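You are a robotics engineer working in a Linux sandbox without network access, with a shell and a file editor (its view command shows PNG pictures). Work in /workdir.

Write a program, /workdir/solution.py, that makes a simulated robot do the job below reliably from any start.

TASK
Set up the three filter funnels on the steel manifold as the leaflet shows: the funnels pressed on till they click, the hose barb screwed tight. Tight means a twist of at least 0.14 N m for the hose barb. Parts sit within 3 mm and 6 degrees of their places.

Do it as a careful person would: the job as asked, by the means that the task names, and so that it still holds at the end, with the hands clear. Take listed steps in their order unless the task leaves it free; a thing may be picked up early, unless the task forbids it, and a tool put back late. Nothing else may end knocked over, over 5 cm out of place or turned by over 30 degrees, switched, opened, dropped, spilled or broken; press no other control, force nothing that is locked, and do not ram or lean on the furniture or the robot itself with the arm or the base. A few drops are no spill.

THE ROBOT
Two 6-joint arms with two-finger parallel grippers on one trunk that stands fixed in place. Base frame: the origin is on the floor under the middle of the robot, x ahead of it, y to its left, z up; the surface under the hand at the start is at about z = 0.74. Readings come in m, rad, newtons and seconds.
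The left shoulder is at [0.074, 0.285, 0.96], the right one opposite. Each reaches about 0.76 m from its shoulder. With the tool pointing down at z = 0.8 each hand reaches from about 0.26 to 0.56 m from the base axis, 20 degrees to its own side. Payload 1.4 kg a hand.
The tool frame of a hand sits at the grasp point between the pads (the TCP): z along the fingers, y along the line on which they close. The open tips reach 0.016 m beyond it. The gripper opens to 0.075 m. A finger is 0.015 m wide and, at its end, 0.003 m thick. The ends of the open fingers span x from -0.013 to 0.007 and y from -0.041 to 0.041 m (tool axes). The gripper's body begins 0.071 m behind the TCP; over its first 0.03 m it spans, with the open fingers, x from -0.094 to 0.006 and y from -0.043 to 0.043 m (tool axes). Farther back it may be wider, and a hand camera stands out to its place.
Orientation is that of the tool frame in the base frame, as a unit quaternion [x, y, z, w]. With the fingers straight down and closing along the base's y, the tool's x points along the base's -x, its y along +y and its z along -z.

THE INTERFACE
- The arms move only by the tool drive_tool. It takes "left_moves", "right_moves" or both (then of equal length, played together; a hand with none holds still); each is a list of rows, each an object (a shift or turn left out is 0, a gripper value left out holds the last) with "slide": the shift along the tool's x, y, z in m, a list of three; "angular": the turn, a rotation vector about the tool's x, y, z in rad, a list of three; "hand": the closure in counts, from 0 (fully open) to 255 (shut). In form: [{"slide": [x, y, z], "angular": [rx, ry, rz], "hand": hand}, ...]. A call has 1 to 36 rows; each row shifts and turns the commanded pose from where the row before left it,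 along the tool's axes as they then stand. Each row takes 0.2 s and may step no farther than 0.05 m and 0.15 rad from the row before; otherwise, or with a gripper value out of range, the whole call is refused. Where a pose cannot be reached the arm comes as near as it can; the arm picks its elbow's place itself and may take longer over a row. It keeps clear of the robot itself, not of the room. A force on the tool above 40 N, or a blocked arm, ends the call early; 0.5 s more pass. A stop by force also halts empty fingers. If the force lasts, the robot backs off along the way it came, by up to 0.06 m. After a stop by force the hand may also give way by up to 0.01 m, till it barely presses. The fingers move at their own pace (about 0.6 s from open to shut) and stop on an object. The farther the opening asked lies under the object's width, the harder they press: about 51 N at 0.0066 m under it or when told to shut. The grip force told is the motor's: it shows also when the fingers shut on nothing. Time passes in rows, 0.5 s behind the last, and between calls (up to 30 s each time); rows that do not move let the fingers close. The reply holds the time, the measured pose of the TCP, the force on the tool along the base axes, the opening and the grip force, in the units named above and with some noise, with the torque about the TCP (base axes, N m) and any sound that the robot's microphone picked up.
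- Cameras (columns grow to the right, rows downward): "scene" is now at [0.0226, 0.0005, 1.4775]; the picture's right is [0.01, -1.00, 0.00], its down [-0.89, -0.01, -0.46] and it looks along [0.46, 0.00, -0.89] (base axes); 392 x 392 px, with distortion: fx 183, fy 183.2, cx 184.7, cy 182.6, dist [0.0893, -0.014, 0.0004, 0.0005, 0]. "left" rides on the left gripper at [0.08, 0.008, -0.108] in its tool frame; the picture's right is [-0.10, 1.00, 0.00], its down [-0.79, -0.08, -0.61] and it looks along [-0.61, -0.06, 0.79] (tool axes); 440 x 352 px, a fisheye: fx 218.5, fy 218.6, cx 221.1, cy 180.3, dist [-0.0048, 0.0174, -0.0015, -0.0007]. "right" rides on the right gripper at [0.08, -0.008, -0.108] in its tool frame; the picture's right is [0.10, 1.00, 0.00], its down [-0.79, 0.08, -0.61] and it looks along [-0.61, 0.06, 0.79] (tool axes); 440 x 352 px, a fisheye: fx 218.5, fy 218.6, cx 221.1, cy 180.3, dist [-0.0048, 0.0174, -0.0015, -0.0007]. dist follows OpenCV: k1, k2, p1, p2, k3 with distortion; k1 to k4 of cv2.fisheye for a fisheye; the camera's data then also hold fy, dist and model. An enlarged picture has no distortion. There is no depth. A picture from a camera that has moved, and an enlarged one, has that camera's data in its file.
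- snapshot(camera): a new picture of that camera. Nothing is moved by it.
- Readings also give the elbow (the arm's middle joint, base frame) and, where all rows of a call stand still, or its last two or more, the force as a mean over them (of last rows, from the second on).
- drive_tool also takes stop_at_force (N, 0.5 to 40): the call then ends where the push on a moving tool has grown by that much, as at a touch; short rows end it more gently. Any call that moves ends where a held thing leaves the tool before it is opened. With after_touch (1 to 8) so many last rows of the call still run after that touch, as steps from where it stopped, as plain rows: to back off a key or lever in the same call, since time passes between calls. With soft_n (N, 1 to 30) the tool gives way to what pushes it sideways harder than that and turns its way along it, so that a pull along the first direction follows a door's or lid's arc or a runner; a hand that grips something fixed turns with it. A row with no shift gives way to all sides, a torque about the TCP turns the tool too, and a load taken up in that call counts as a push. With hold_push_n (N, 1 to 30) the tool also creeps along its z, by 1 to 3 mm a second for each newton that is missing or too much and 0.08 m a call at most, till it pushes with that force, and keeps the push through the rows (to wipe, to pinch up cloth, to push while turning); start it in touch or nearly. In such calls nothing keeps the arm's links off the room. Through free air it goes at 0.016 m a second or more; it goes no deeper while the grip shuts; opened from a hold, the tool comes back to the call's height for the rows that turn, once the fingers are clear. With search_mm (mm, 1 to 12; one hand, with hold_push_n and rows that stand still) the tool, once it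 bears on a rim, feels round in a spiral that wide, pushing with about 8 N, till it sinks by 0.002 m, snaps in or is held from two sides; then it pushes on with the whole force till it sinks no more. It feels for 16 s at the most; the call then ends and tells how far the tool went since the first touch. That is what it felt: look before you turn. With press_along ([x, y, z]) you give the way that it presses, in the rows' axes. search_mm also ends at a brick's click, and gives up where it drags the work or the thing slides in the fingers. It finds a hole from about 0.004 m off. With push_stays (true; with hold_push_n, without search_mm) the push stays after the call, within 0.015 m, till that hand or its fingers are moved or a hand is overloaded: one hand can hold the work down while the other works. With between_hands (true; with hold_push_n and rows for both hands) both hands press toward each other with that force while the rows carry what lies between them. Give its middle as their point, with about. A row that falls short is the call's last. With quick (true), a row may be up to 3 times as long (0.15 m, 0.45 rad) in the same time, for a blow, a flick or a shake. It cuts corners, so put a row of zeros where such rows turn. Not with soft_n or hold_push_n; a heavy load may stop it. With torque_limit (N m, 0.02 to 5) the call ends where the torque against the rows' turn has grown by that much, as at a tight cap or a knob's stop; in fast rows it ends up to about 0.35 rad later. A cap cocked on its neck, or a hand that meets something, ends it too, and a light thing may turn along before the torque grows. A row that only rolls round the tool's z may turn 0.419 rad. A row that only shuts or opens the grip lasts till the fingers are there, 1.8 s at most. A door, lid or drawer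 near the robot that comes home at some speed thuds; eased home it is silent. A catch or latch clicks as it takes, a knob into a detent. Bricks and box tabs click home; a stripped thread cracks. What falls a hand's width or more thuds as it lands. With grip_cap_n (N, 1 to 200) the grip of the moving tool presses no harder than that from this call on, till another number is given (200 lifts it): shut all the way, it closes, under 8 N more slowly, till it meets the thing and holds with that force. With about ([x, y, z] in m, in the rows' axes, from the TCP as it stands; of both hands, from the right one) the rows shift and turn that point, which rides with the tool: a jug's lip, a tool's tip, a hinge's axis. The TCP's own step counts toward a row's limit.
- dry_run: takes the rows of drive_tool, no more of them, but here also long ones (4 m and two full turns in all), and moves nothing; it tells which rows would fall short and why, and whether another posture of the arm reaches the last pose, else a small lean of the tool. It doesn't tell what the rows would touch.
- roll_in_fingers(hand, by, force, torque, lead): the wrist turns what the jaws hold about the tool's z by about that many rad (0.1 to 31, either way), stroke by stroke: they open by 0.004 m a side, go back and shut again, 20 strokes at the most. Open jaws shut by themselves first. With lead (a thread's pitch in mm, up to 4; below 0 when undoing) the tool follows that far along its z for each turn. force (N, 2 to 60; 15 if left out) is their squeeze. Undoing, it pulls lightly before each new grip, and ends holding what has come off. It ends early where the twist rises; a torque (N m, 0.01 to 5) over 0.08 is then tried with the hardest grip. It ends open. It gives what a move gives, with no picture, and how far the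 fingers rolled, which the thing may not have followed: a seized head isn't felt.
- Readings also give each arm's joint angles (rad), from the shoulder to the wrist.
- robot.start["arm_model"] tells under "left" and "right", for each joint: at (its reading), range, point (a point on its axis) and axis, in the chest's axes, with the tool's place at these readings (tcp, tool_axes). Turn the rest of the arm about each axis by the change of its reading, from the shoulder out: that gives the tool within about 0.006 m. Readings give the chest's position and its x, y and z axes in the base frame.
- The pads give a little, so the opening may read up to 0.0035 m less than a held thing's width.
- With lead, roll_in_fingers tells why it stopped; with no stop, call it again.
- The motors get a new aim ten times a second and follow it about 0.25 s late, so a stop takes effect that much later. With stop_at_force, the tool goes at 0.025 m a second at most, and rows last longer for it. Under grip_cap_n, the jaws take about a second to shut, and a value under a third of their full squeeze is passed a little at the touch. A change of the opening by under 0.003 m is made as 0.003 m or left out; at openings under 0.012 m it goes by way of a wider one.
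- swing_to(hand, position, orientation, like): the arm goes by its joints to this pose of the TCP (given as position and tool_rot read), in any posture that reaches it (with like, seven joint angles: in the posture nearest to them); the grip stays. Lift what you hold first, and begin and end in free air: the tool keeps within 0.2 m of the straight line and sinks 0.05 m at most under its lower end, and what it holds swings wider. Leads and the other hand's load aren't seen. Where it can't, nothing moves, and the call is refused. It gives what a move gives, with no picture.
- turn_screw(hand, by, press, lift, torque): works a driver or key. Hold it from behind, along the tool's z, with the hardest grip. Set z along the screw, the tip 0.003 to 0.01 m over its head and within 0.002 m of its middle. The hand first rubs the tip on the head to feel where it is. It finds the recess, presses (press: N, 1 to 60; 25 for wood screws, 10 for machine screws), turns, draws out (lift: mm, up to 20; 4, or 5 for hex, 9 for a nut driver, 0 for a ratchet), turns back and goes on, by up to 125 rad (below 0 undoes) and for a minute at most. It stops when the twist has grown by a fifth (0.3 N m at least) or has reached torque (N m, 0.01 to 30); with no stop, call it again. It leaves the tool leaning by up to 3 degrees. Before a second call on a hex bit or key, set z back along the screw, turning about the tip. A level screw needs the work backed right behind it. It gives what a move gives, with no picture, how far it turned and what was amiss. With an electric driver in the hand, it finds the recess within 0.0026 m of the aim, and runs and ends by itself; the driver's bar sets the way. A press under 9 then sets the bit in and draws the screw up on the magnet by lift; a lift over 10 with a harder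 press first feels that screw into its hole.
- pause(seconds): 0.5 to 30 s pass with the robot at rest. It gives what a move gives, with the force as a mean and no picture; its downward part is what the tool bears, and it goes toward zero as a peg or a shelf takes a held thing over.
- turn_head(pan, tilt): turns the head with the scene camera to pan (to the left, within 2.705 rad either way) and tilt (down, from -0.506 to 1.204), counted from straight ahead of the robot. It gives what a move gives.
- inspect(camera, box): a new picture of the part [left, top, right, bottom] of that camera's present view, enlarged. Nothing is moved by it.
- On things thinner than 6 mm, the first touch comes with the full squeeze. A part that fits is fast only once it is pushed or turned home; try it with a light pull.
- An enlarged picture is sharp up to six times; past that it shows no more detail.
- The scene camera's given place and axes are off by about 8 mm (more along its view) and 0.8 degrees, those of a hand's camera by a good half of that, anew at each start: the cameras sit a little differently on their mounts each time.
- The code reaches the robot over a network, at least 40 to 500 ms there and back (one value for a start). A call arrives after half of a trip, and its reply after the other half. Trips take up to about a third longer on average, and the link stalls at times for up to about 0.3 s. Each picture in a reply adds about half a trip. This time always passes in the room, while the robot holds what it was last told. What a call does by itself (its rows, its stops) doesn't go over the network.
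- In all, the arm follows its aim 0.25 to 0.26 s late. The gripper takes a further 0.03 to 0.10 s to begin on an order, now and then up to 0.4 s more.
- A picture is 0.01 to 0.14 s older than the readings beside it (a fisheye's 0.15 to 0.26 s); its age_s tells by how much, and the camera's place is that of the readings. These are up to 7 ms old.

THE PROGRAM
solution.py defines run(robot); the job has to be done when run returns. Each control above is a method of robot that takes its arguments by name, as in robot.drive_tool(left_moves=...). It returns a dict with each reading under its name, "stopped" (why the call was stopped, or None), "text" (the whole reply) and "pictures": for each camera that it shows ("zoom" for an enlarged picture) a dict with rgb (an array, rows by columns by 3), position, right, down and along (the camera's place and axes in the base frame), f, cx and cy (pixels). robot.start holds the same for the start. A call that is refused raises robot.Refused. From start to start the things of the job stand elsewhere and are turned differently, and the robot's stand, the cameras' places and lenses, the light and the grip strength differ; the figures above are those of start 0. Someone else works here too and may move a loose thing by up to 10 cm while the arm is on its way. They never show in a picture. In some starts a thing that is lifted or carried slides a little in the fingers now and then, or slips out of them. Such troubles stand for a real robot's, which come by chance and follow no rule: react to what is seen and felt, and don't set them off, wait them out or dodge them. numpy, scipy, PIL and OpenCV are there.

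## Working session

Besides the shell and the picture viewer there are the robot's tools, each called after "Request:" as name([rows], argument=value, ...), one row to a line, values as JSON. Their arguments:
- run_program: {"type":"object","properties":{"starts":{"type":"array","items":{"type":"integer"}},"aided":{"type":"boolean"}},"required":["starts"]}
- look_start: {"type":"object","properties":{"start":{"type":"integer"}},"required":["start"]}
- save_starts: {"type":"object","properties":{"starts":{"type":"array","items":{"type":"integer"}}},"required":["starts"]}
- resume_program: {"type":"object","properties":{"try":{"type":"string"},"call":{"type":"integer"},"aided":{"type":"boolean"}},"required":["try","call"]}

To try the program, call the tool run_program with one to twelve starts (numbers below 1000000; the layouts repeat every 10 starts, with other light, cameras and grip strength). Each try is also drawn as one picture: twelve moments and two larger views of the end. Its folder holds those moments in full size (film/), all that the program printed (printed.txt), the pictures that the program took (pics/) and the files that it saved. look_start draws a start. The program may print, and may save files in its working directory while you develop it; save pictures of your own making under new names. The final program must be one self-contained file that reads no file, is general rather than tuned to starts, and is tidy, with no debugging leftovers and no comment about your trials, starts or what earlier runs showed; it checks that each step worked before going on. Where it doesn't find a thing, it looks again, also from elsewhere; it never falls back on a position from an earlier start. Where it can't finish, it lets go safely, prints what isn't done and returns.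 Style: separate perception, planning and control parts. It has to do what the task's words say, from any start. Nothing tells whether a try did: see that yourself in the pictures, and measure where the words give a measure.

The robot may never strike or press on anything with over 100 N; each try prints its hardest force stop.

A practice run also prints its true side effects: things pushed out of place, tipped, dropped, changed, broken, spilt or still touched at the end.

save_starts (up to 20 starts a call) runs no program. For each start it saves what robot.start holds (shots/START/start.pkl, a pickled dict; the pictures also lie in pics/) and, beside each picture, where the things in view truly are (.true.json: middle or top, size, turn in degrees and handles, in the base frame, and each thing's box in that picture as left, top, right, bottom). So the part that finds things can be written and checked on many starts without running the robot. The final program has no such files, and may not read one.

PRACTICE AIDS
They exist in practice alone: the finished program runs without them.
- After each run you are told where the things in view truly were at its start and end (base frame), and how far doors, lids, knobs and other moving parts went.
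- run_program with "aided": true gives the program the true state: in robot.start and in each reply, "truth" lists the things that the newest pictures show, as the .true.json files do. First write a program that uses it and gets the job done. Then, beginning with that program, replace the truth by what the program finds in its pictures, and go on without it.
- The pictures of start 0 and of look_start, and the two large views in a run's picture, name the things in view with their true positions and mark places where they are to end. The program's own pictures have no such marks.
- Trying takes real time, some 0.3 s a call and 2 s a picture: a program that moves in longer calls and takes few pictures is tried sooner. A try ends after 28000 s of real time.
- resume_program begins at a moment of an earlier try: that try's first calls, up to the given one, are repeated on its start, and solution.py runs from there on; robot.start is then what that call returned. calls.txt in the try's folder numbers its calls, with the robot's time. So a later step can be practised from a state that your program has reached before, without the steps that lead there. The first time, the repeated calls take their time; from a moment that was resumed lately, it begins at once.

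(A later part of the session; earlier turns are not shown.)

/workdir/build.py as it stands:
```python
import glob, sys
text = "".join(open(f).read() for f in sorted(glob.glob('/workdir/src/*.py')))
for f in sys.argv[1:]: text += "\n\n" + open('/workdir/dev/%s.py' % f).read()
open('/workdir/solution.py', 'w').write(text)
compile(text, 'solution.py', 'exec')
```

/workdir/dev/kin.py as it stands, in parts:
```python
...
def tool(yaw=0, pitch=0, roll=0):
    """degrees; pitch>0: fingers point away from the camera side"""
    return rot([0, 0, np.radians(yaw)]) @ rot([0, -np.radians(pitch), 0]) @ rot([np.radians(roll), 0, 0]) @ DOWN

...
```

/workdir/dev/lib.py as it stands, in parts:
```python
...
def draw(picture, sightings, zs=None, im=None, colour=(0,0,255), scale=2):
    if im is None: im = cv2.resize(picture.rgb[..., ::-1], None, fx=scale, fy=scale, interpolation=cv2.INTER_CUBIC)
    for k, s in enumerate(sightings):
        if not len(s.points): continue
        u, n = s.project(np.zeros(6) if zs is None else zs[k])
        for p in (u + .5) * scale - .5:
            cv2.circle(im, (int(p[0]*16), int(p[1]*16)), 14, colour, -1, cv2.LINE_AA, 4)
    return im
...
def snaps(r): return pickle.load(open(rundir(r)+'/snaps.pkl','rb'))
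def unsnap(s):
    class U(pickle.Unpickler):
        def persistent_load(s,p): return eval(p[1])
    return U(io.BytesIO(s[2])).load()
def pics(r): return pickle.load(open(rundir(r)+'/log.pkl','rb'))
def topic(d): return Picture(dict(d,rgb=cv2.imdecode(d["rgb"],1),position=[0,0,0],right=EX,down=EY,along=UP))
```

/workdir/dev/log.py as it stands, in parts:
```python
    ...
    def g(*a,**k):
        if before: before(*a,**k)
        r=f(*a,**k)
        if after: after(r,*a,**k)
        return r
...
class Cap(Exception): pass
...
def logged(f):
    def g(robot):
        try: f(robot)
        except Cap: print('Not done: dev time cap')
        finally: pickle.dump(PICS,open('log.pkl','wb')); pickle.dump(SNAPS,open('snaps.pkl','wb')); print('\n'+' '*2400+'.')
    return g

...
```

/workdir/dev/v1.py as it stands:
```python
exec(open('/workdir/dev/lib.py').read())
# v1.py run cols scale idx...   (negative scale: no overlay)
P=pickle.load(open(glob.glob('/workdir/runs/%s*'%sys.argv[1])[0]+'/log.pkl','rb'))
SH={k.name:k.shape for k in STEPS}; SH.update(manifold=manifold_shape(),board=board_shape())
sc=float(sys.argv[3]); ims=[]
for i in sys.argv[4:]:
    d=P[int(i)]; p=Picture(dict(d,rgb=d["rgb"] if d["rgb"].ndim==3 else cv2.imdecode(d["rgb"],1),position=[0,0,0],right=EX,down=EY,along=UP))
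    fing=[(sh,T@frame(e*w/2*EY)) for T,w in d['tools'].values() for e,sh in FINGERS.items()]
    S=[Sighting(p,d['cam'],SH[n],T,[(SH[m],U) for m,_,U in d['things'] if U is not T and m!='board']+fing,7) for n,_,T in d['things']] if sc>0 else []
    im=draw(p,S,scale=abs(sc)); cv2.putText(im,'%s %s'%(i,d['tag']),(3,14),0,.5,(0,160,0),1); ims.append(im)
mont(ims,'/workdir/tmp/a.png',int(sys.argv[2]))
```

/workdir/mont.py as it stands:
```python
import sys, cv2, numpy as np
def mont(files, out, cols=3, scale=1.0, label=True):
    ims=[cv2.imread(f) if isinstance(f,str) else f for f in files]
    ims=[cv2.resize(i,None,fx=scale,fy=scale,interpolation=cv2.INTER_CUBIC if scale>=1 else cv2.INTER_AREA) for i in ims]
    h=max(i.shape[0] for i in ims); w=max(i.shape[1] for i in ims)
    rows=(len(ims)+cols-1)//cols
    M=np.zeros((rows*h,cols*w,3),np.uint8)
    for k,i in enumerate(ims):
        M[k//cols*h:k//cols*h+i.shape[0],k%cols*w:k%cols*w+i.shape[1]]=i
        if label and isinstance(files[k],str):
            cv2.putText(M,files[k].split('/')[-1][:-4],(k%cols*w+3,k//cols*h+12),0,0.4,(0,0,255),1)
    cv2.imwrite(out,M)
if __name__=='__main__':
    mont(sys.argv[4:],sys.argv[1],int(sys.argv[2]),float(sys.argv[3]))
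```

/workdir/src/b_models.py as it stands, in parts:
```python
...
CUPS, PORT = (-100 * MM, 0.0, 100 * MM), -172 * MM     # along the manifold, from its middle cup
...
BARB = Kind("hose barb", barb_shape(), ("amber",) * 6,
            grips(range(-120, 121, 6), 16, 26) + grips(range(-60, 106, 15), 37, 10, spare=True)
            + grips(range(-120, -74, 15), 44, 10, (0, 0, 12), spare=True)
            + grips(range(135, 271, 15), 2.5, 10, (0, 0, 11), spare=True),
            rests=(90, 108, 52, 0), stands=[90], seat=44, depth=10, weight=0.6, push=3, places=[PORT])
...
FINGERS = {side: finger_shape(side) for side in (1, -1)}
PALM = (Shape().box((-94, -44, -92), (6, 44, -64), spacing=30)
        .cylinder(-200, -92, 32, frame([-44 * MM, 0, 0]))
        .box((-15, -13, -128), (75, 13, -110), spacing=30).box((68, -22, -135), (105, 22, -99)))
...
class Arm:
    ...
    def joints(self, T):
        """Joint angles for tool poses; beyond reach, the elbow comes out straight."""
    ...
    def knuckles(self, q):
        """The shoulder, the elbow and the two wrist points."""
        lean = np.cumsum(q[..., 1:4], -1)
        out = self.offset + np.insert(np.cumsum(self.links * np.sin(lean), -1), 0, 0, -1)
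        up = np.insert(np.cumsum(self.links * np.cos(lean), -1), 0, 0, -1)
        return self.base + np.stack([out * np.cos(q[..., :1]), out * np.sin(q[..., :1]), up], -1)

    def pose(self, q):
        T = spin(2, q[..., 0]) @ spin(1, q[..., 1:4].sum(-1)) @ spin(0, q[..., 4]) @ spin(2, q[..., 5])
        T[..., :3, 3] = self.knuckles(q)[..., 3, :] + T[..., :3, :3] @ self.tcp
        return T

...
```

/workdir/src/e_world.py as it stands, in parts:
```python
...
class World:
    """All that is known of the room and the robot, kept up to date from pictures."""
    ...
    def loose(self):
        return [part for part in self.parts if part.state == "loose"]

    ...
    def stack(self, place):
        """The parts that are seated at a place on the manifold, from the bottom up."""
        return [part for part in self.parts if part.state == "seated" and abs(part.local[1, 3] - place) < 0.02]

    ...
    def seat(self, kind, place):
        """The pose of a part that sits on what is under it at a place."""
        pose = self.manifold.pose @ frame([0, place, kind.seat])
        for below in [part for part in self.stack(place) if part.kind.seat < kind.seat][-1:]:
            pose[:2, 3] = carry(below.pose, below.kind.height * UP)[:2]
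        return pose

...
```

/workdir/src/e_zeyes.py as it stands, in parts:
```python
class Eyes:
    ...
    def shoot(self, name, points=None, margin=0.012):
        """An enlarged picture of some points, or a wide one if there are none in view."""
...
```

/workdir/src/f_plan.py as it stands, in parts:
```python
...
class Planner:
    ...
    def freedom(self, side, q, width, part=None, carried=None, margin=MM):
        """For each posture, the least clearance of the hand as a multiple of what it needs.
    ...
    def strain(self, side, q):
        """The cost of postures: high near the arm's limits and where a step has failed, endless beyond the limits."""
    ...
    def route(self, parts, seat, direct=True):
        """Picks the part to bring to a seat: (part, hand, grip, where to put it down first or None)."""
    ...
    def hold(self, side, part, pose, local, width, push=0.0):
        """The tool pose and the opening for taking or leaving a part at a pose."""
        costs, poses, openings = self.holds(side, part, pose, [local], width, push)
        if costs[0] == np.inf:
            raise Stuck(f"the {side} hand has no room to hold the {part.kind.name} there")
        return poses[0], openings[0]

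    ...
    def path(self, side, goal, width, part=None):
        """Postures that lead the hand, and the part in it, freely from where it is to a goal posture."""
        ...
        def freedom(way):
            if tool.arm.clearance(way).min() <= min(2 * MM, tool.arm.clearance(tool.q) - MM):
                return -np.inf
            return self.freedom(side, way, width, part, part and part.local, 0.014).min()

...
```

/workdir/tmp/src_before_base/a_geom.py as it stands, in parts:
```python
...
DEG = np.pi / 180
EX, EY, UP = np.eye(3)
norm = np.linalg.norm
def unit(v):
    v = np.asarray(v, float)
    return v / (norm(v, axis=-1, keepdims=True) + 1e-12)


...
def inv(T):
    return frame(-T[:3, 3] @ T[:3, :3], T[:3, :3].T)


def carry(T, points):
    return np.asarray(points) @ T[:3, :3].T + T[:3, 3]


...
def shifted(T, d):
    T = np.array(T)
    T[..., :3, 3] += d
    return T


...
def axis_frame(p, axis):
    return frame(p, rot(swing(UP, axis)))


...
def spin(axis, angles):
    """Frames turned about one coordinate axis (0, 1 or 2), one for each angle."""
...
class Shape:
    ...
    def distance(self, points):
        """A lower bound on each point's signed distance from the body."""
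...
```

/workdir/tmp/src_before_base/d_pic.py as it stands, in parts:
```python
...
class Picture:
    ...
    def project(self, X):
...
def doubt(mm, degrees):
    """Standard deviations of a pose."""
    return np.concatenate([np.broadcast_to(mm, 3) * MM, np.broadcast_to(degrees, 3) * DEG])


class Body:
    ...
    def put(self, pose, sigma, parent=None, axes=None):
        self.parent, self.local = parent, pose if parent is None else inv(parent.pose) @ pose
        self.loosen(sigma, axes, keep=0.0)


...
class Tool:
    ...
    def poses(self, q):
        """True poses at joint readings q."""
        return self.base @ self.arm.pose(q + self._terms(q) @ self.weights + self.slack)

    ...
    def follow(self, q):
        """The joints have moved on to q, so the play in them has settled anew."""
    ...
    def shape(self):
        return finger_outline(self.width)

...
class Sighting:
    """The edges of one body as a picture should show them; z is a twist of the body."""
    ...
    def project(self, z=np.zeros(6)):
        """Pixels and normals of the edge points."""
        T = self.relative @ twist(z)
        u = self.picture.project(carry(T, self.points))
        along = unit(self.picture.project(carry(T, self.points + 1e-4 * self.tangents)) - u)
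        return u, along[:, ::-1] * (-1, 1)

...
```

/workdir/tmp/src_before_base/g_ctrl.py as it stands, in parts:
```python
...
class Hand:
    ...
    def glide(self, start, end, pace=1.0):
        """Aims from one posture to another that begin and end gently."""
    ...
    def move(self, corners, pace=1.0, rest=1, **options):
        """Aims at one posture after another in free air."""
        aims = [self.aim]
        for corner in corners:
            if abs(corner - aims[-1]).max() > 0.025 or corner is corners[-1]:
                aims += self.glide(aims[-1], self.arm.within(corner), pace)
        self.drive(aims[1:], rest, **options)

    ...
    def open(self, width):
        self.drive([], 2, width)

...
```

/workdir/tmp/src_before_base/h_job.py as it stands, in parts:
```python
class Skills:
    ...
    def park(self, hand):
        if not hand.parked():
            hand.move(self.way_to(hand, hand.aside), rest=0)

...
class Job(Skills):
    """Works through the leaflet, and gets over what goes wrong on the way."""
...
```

```bash
cd /workdir && sed -n '/PICK funnel lid right pitch 50/,/pic 101 /p' runs/034_start122/printed.txt | cut -c1-170 | grep -v "^    settle" ; OMP_NUM_THREADS=1 python3 dev/v1.py 034_start122 4 1 93 94 111 117
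```

```text
PICK funnel lid right pitch 50 from14 [254.4  57.4 758.8] t 576.0 
   pic 82 right | all q0.88 s1 | all q0.88 s0 
   pic 83 right 
      confirm 83 funnel lid True q0.92 s0 t0.98 [254.1  57.0 758.8] tilt 15 
    shut  30 F [-0.4 -0.4 -0.0] w14.8 [ 1 -3  7 -7 -4  2] 
INSERT 0.1 
   pic 84 right | all q0.87 s5 | all q0.85 s1 | all q0.87 s1 
   pic 85 right | all q0.94 s6 |  lid q0.88 s0 t0.98 [-2.0 -0.0  0.2] [-0.1 -0.4] |  lid q0.89 s1 t0.98 [-1.9 -0.0  0.2] [-0.1 -0.4] h 37.1 
   pic 86 right | all q0.91 s7 |  lid q0.86 s0 t0.94 |  lid q0.86 s0 t0.94 h 11.4 
   pic 87 right | all q0.95 s2 |  lid q0.88 s0 t1.00 h -0.1 
    SITS True [ 0.4  0.4 -0.1] [-0.4 -0.2]  <snap 12> 
PICK hose barb left pitch -48 from89 [466.0 258.6 761.4] t 625.3 
   pic 88 left | all q0.95 s2 | all q0.95 s0 
   pic 89 left 
      confirm 89 hose barb True q0.80 s0 t1.00 [465.9 258.2 762.0] tilt 90 
    shut  30 F [ 0.0  0.1 -0.1] w24.9 [ 1 -3  2  0  0  2] 
PUT [ 360.6 -263.4  761.0] tilt 90 
   pic 90 left | all q0.89 s0 | all q0.82 s0 | all q0.82 s0 | all q0.90 s0 
   pic 91 left | barb q0.78 s0 t0.91 [ 1.4  0.2 -0.6] [ 0.2 -0.2] | barb q0.78 s0 t0.91 [ 1.4  0.2 -0.6] [ 0.2 -0.2] | barb q0.79 s0 t0.91 [ 1.4  0.2 -0.6] [ 0.2 -0.2] 
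PICK hose barb right pitch 60 from91 [ 361.9 -242.1  762.0] t 694.4 
   pic 92 right | all q0.83 s3 | REVIEW barb q0.51 sh1.00 | all q0.82 s1 | all q0.84 s1 | all q0.80 s1 
   pic 93 right 
      confirm 93 hose barb False 
      confirm 93 hose barb True q0.68 s0 t1.00 [ 359.9 -242.9  761.9] tilt 90 
    shut  30 F [0.3 0.2 0.1] w24.9 [ 1  0  3 -2 -2  1] 
INSERT -0.17200000000000001 
   pic 94 right | all q0.83 s0 | all q0.76 s0 | all q0.77 s0 | all q0.84 s0 
   pic 95 right | all q0.72 s6 | all q0.75 s3 | barb q0.66 s0 t1.00 | barb q0.64 s0 t1.00 | barb q0.65 s0 t1.00 h 37.5 
   pic 96 right | all q0.76 s8 | all q0.81 s8 | barb q0.75 s0 t1.00 [0.6 0.0 0.1] [ 0.1 -1.1] | barb q0.75 s0 t1.00 | barb q0.76 s0 t1.00 [0.5 0.0 0.2] [ 0.2 -1.0] h 15.6
    rub off [ 0.2 -2.8  5.0] tilt [-0.2  0.4]  F [ 0.0  0.4 -1.9] w24.9 [ 4 -1 -1  7  3  5] 
    press off [ 0.6 -3.5  4.6] tilt [-0.2  0.5] 3 F [0.0 0.4 2.0] w24.9 [ 2 12  6 -6 25 -1] M -0.01 
    press off [-0.5 -2.4  4.7] tilt [-0.1 -0.1] 0 F [-1.8  0.0  0.9] w24.9 [ 2 -2 -4 -8  1  1] 
   pic 97 right | all q0.80 s8 | all q0.79 s6 | barb q0.79 s1 t1.00 | barb q0.77 s0 t1.00 [-1.0  0.0 -0.1] [ 0.1 -0.2] h 4.7 
    shut  45 F [ 0.0 -0.2  0.5] w24.9 [ 1 -3  7 -9 -1  2] M 0.00 
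    press off [ 0.7 -2.2  4.4] tilt [-0.5 -0.2] 0 F [-0.5 -0.1  1.0] w24.9 [ 2 -3 -3 -8  1  1] 
   pic 98 right | all q0.80 s10 | all q0.80 s9 | barb q0.75 s0 t1.00 | barb q0.74 s0 t1.00 h 4.4 
    shut  45 F [ 0.0 -0.4  1.0] w24.6 [  0  -6   9 -11   0   6] M 0.07 
    press off [ 0.3 -2.0  4.4] tilt [-0.4 -0.0] 0 F [-0.1 -0.1 -0.9] w24.6 [-2 -2 -4 -6 -5 -2] 
   pic 99 right | all q0.80 s7 | all q0.80 s7 | barb q0.79 s0 t1.00 | barb q0.80 s0 t1.00 h 4.0 
    shut  45 F [ 0.5 -0.1  0.3] w24.6 [ 0  2 -1  2 -1 -3] M 0.03 
    press off [ 0.5 -1.5  3.7] tilt [-0.6 -0.2] 0 F [ 0.3  0.8 -0.5] w24.6 [ 0 -4 -4 -6  2  1] 
   pic 100 right | all q0.80 s6 | all q0.78 s3 | barb q0.81 s0 t1.00 | barb q0.82 s0 t1.00 h 3.6 
    shut  45 F [ 0.6 -0.3  0.6] w24.9 [ 3  1 -4  6  2  1] M 0.02 
    press off [ 0.5 -1.3  3.4] tilt [-0.7 -0.1] 0 F [-0.5  0.3  1.0] w24.9 [ 1 -5 -6  0  3  1] 
   pic 101 right | all q0.79 s6 | all q0.80 s5 | barb q0.77 s0 t1.00 | barb q0.77 s0 t1.00 h 3.3 
```

View /workdir/tmp/a.png

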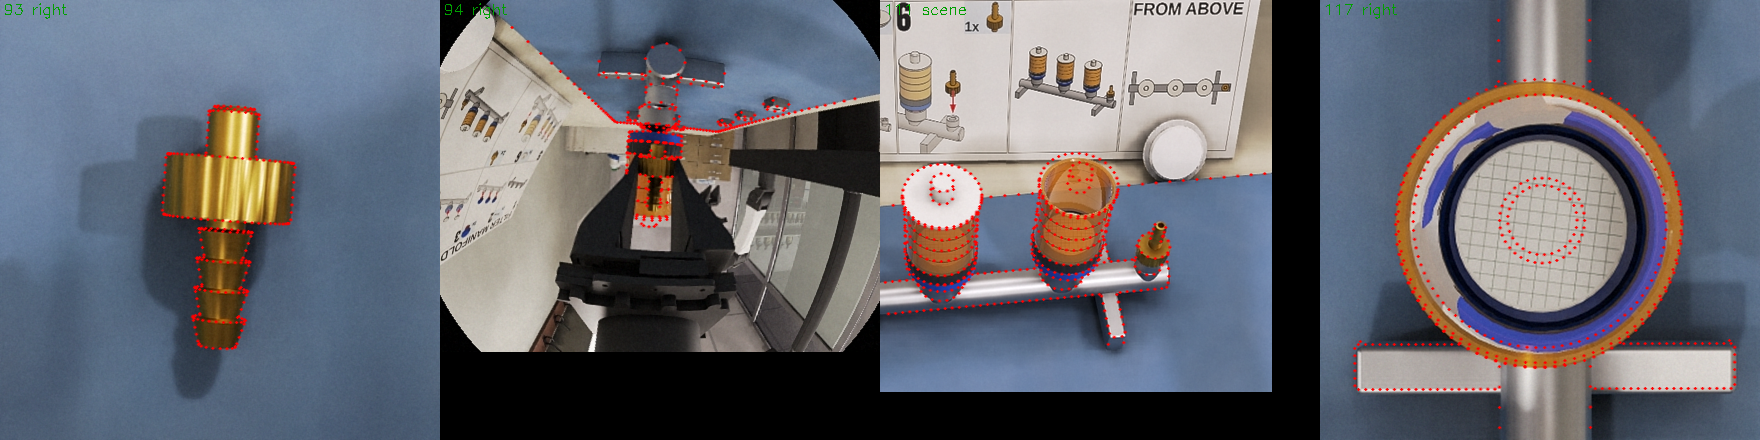

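```bash
cd /workdir && ls runs/034_start122/film | tr '\n' ' '; OMP_NUM_THREADS=1 python3 dev/v1.py 034_start122 4 -1 84 90 92 94; cp tmp/a.png tmp/b.png; python3 - <<'EOF'
import cv2,glob,numpy as np
F=sorted(glob.glob('runs/034_start122/film/*'))
ims=[cv2.imread(f) for f in F[4:8]]
a=cv2.imread('tmp/b.png'); w=a.shape[1]//4
row=np.hstack([cv2.resize(i,(w,int(w*i.shape[0]/i.shape[1])),interpolation=cv2.INTER_AREA) for i in ims])
cv2.imwrite('tmp/a.png',np.vstack([a[:,:row.shape[1]],row]))
EOF
```

```text
00_0s.png 01_33s.png 02_87s.png 03_136s.png 04_221s.png 05_319s.png 06_496s.png 07_702s.png 08_872s.png 09_1028s.png 10_1119s.png 11_1251s.png 
```

View /workdir/tmp/a.png

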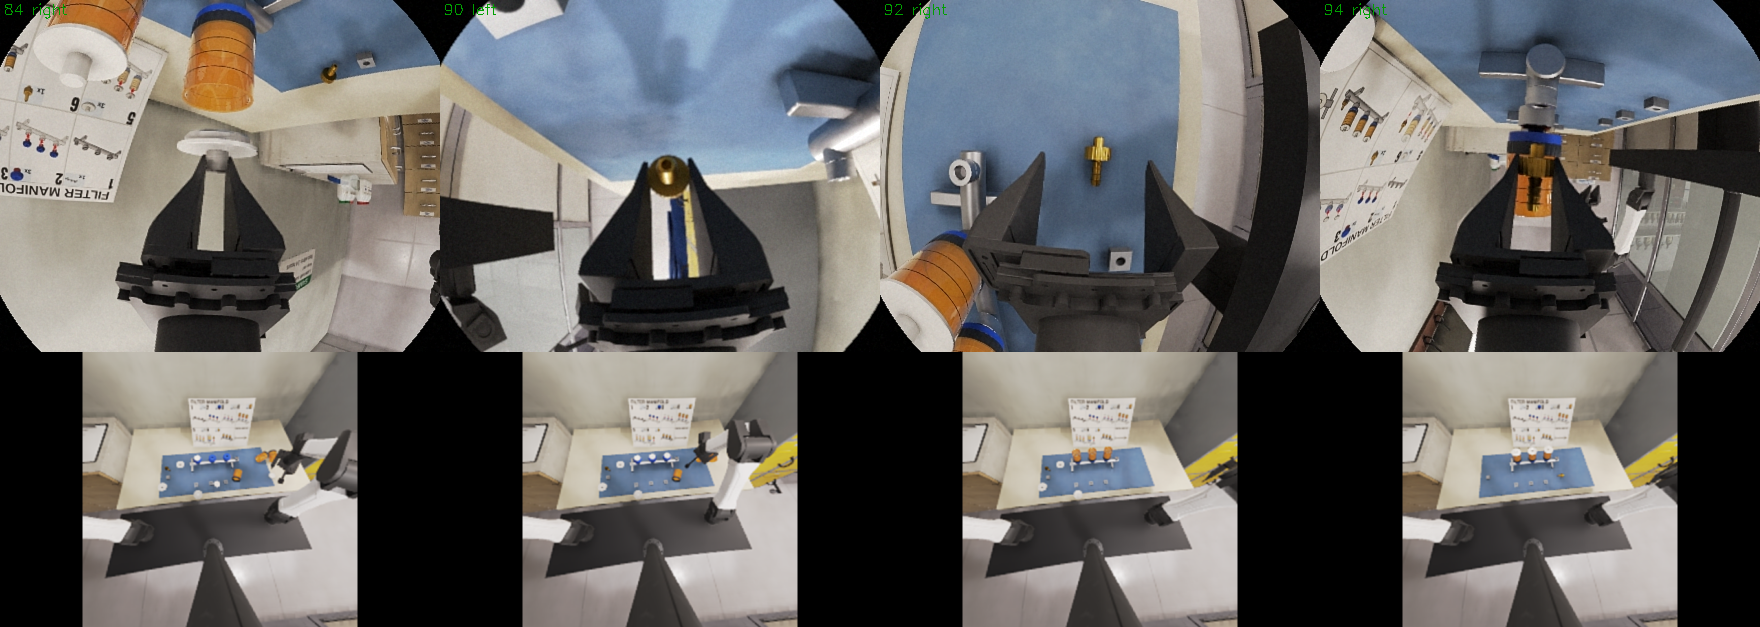

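```bash
cd /workdir && cat dev/low.py | head -30; awk '$0 ~ / (70[0-9]|71[0-9]|72[0-9]|73[0-9])\.[0-9]/' runs/034_start122/calls.txt | cut -c1-200 | head -20; ls runs/034_start122
```

```text
exec(open('/workdir/dev/lib.py').read())
# compare old and lowered carry paths at the steps of a run
Planner.detours=lambda *a:[]
L=Planner.lowered
for run in sys.argv[1:]:
  for s in snaps(run):
    j=unsnap(s); w=j.world; pl=j.planner
    if s[0]!='step' or w.board.state=='lost' or any(h.part for h in j.hands.values()) or not pl.next_task(): continue
    kind,y=pl.next_task(); parts=[p for p in w.loose() if p.kind is kind]
    if not parts: continue
    try: part,side,g,stage=pl.route(parts,w.seat(kind,y)); dest=shifted(w.seat(kind,y),0*UP)
    except Stuck:
        part=parts[0]; o=pl.options(part,part.pose); dest=min(pl.stages(part),key=lambda s:s[0])[1]; o=o+pl.options(part,dest); r,c=np.unravel_index(o.argmin(),o.shape)
        if o.min()==np.inf: continue
        side,g=list(SIDES)[r],kind.grips[c]
    tool=w.tools[side]; h=j.hands[side]
    T,op=pl.hold(side,part,part.pose,g.local,g.width); tool.follow(tool.joints(shifted(T,.035*UP))); tool.width=g.width
    part.put(tool.pose@g.local,doubt(1,1),tool); part.state='held'
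    G=tool.arm.within(tool.joints(shifted(pl.hold(side,part,dest,g.local,g.width)[0],.038*UP)))
    for f in (lambda s,side,c,*a:c,L):
        Planner.lowered=f; t=time.time(); c=[tool.q]+pl.path(side,G,g.width,part); t=time.time()-t
        aims=np.vstack([h.glide(a,b) for a,b in zip(c,c[1:]) if abs(a-b).max()>.025])
        P=inv(w.board.pose)@tool.poses(aims)@part.local; fall=(P[:,2,:3]@part.shape.skin.T).min(1)+P[:,2,3]
        print(kind.name[-6:] if f is not L else ' '*6,'%.1fs'%t,'hz %.2f'%pl.hazard(side,np.array([c]),g.width,part)[0],'free %.2f'%pl.freedom(side,filled_in(c),g.width,part,part.local,.014).min(),' '.join('%d'%(x*100) for x in fall))
266 702.5 s drive_tool
267 709.4 s drive_tool
268 709.9 s snapshot
269 710.7 s inspect
270 716.5 s drive_tool
271 718.7 s drive_tool
272 720.3 s drive_tool
273 727.0 s drive_tool
274 727.4 s snapshot
275 728.3 s inspect
276 732.6 s drive_tool
277 733.0 s inspect
278 737.2 s drive_tool
calls.txt
film
film.png
log.pkl
pics
printed.txt
snaps.pkl
solution.py
```

```bash
cd /workdir && cat > dev/k1.py <<'EOF'
exec(open('/workdir/dev/lib.py').read())
S=snaps('034_start122'); s=[s for s in S if s[1]==92][0]
j=unsnap(s); w=j.world; pl=j.planner
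part=w.loose()[0]; part,side,g,stage=pl.route([part],w.seat(BARB,PORT)); tool=w.tools[side]; h=j.hands[side]
print(side,g.pitch/DEG)
T,op=pl.hold(side,part,part.pose,g.local,g.width); tool.follow(tool.joints(shifted(T,.035*UP))); tool.width=g.width
part.put(tool.pose@g.local,doubt(1,1),tool); part.state='held'
P=pics('034_start122'); G=tool.joints(P[94]['tools']['right'][0])
c=[tool.q]+pl.path(side,G,g.width,part)
print(np.array(c))
aims=np.vstack([tool.q]+[h.glide(a,b) for a,b in zip(c,c[1:]) if abs(a-b).max()>.025])
lid=w.stack(-0.1)[-1]; hull=carry(lid.pose,lid.shape.skin)
for q in aims:
    T=tool.poses(q); ins=carry(inv(T),hull); d=PALM.distance(ins); k=tool.arm.knuckles(q)
    df=min(sh.distance(ins-e*g.width/2*EY).min() for e,sh in FINGERS.items())
    def seg(a,b): t=np.clip((hull-a)@(b-a)/((b-a)@(b-a)),0,1); return norm(hull-a-t[:,None]*(b-a),axis=1).min()*1e3
    print((T[:3,3]*1e3).round(),'palm %.0f'%(d.min()*1e3),(ins[d.argmin()]*1e3).round(),'fing %.0f'%(df*1e3),'fore %.0f wrist %.0f'%(seg(k[1],k[2]),seg(k[2],k[3])),'free %.2f'%pl.freedom(side,q[None],g.width,part,part.local,.014)[0])
print(tool.arm.tcp,tool.arm.links)
EOF
OMP_NUM_THREADS=1 python3 dev/k1.py
```

```text
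right 59.99999999999999
[[ 0.51  0.74  1.54  1.27  0.38 -0.96]
 [ 0.43  0.67  1.58  1.27  0.24 -1.07]
 [ 0.22  0.53  1.48  1.48 -0.23 -1.34]
 [ 0.14  0.55  1.4   1.54 -0.32 -1.43]
 [-0.09  0.68  1.26  1.56 -0.7  -1.74]
 [-0.14  0.81  1.17  1.43 -1.03 -1.81]]
[ 363. -246.  804.] palm 37 [ -14.  -78. -129.] fing 54 fore 114 wrist 86 free 1.50
[ 360. -250.  805.] palm 38 [ -27.  -82. -126.] fing 57 fore 114 wrist 84 free 1.39
[ 355. -256.  807.] palm 38 [ -42.  -82. -129.] fing 61 fore 115 wrist 81 free 1.30
[ 353. -258.  808.] palm 38 [ -48.  -82. -130.] fing 62 fore 116 wrist 82 free 1.32
[ 352. -257.  811.] palm 37 [ -62.  -79. -129.] fing 59 fore 119 wrist 82 free 1.34
[ 351. -255.  818.] palm 30 [ -61.  -74. -122.] fing 51 fore 128 wrist 87 free 1.54
[ 350. -252.  826.] palm 27 [ -82.  -71. -112.] fing 43 fore 141 wrist 96 free 1.92
[ 350. -249.  836.] palm 30 [-89. -74. -95.] fing 38 fore 155 wrist 109 free 1.48
[ 351. -245.  848.] palm 33 [-93. -77. -76.] fing 27 fore 171 wrist 124 free 1.83
[ 351. -243.  853.] palm 35 [-93. -79. -67.] fing 32 fore 178 wrist 130 free 2.12
[ 355. -245.  855.] palm 33 [-95. -77. -60.] fing 33 fore 183 wrist 133 free 1.71
[ 363. -247.  861.] palm 29 [-99. -73. -45.] fing 36 fore 193 wrist 142 free 1.76
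[ 366. -248.  864.] palm 27 [-100.  -71.  -39.] fing 35 fore 197 wrist 146 free 1.88
[ 372. -249.  861.] palm 28 [-92. -68. -36.] fing 31 fore 199 wrist 148 free 1.83
[ 385. -250.  858.] palm 27 [-113.  -71.  -37.] fing 27 fore 205 wrist 154 free 1.81
[ 398. -253.  856.] palm 39 [-88. -82. -25.] fing 29 fore 214 wrist 164 free 1.90
[ 413. -258.  855.] palm 59 [-91. -71.  -5.] fing 42 fore 224 wrist 177 free 2.53
[ 419. -260.  855.] palm 67 [-92. -67.   3.] fing 50 fore 229 wrist 183 free 3.84
[ 430. -256.  853.] palm 71 [-87. -57.   7.] fing 52 fore 228 wrist 183 free 3.14
[ 451. -247.  851.] palm 78 [-77. -27.  14.] fing 52 fore 227 wrist 183 free 2.21
[ 472. -241.  850.] palm 83 [-71.  -7.  19.] fing 51 fore 227 wrist 185 free 1.85
[ 480. -239.  851.] palm 85 [-68.   0.  21.] fing 50 fore 227 wrist 187 free 1.92
[0.04 0.   0.17] [0.26 0.25 0.07]
```

```bash
cd /workdir && cat > dev/wrist.py <<'EOF'
def run(robot):
    job = Job(robot); w=job.world
    L,R=job.hands['left'],job.hands['right']
    job.park(L)
    for q in ([0.3,0.3,1.45,1.39,0,0],[0.9,0.3,1.45,1.39,1.2,0],[0.9,0.3,1.45,-0.18,0,0]):
        R.move([np.array(q)],rest=2,opening=0.02)
        k=R.arm.knuckles(R.tool.q); job.eyes.shoot('scene',[k[3],k[2],R.tool.pose[:3,3]],0.09)
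    R.move([np.array([0.0,0.3,1.45,1.39,0,0])],rest=2)
    k=R.arm.knuckles(R.tool.q)
    best=None
    for a in range(0,360,10):
      for x in (-.1,0,.1):
        eye=k[3]+[x,.42,0]; cam=axis_frame(eye,unit(k[3]-eye))@spin(2,a*DEG); T=cam@inv(w.mounts['left']); q=L.tool.joints(T); c=job.planner.strain('left',q[None])[0]+abs(x)*5
        if best is None or c<best[0]: best=(c,q)
    print(best); L.move([best[1]],rest=2)
    job.eyes.shoot('left',[k[3],k[2],R.tool.pose[:3,3]],0.09)
run=logged(run)
EOF
python3 build.py log wrist
```

```text
(no output)
```

Request:
run_program(starts=[0])

```text
start 0: the program ran to its end; ended at 27 s after 10 calls; force stops 0; side effects: none; picture: runs/035_start0/film.png
truly, at the start (base frame, m): filter base middle [0.492, -0.213, 0.769], turned -90.0 degrees; filter support middle [0.253, 0.174, 0.75], turned -9.0 degrees; funnel lid middle [0.541, 0.265, 0.76], turned 136.0 degrees; filter base middle [0.368, -0.216, 0.769], turned 66.0 degrees; filter support middle [0.325, -0.066, 0.757], turned -177.0 degrees; funnel lid middle [0.285, 0.355, 0.76], turned 65.0 degrees; filter base middle [0.264, -0.25, 0.769], turned 64.0 degrees; filter support middle [0.37, 0.18, 0.757], turned 91.0 degrees; funnel lid middle [0.381, 0.274, 0.76], turned 131.0 degrees; filter funnel middle [0.415, -0.376, 0.768], turned 171.0 degrees; filter funnel middle [0.504, -0.411, 0.768], turned -106.0 degrees; filter funnel middle [0.284, -0.365, 0.773], turned -85.0 degrees; hose barb middle [0.465, 0.462, 0.753], turned -106.0 degrees; blue work board middle [0.427, 0.03, 0.75], turned -90.0 degrees; steel manifold middle [0.477, 0.03, 0.778], turned -90.0 degrees
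truly, at the end (base frame, m): filter base middle [0.492, -0.213, 0.769], turned -90.0 degrees; filter support middle [0.253, 0.174, 0.75], turned -9.0 degrees; funnel lid middle [0.541, 0.265, 0.76], turned 136.0 degrees; filter base middle [0.368, -0.216, 0.769], turned 66.0 degrees; filter support middle [0.325, -0.066, 0.757], turned -177.0 degrees; funnel lid middle [0.285, 0.355, 0.76], turned 65.0 degrees; filter base middle [0.264, -0.25, 0.769], turned 64.0 degrees; filter support middle [0.37, 0.18, 0.757], turned 91.0 degrees; funnel lid middle [0.381, 0.274, 0.76], turned 131.0 degrees; filter funnel middle [0.415, -0.376, 0.768], turned 171.0 degrees; filter funnel middle [0.504, -0.411, 0.768], turned -106.0 degrees; filter funnel middle [0.284, -0.365, 0.773], turned -85.0 degrees; hose barb middle [0.465, 0.462, 0.753], turned -106.0 degrees; steel manifold middle [0.477, 0.03, 0.778], turned -90.0 degrees; blue work board middle [0.427, 0.03, 0.75], turned -90.0 degrees; filter manifold leaflet middle [0.737, 0.058, 0.873], turned -83.0 degrees
ne (np.float64(0.17336952590610086), array([-0.7, -0.1,  1.8,  0.2,  0.2,  1.1]))

   pic 3 left 
                                                                                                                                                                                                                                                                                                                                                                                                                                                                                                                                                                                                                                                                                                                                                                                                                                                                                                                                                                                                                                                                                                                                                                                                                                                                    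                                                                                                                                                                                                                                                                                                                                                                                                                                                                                                                                                                                                                                                                                                                                                                                                                                                                                                                                                                                                                                                                                                                                                                                                                            .
```

```bash
cd /workdir && python3 build.py log && cat > dev/wv.py <<'EOF'
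exec(open('/workdir/dev/lib.py').read())
P=pics('035_start0'); j=unsnap(snaps('033_start120')[0]); ims=[]
st=pickle.load(open('shots/0/start.pkl','rb')); tool=World(st).tools['right']
for p in P:
    pic=topic(p); T=p['tools']['right'][0]; q=tool.arm.joints(T); k=tool.arm.knuckles(q); sc=1.5
    W=spin(2,q[0])@spin(1,q[1:4].sum()); W[:3,3]=k[3]
    im=cv2.resize((255*(pic.rgb[...,::-1]/255)**.6).astype(np.uint8),None,fx=sc,fy=sc,interpolation=cv2.INTER_CUBIC)
    def dot(X,c,r=2):
        for u in pic.project(carry(inv(p['cam']),X)): cv2.circle(im,tuple(int(v) for v in (u+.5)*sc),r,c,-1)
    dot(k,(0,255,0),4); dot(carry(W,[(x/100,0,0) for x in range(-12,13,2)]),(0,0,255)); dot(carry(W,[(0,x/100,0) for x in range(-8,9,2)]),(255,0,0))
    if 'WRIST' in globals(): im=draw(pic,[Sighting(pic,p['cam'],WRIST,W),Sighting(pic,p['cam'],PALM,T)],im=im,colour=(0,255,255),scale=sc)
    else: im=draw(pic,[Sighting(pic,p['cam'],PALM,T)],im=im,colour=(0,255,255),scale=sc)
    ims.append(im)
mont(ims,'/workdir/tmp/a.png',2)
EOF
OMP_NUM_THREADS=1 python3 dev/wv.py
```

```text
(no output)
```

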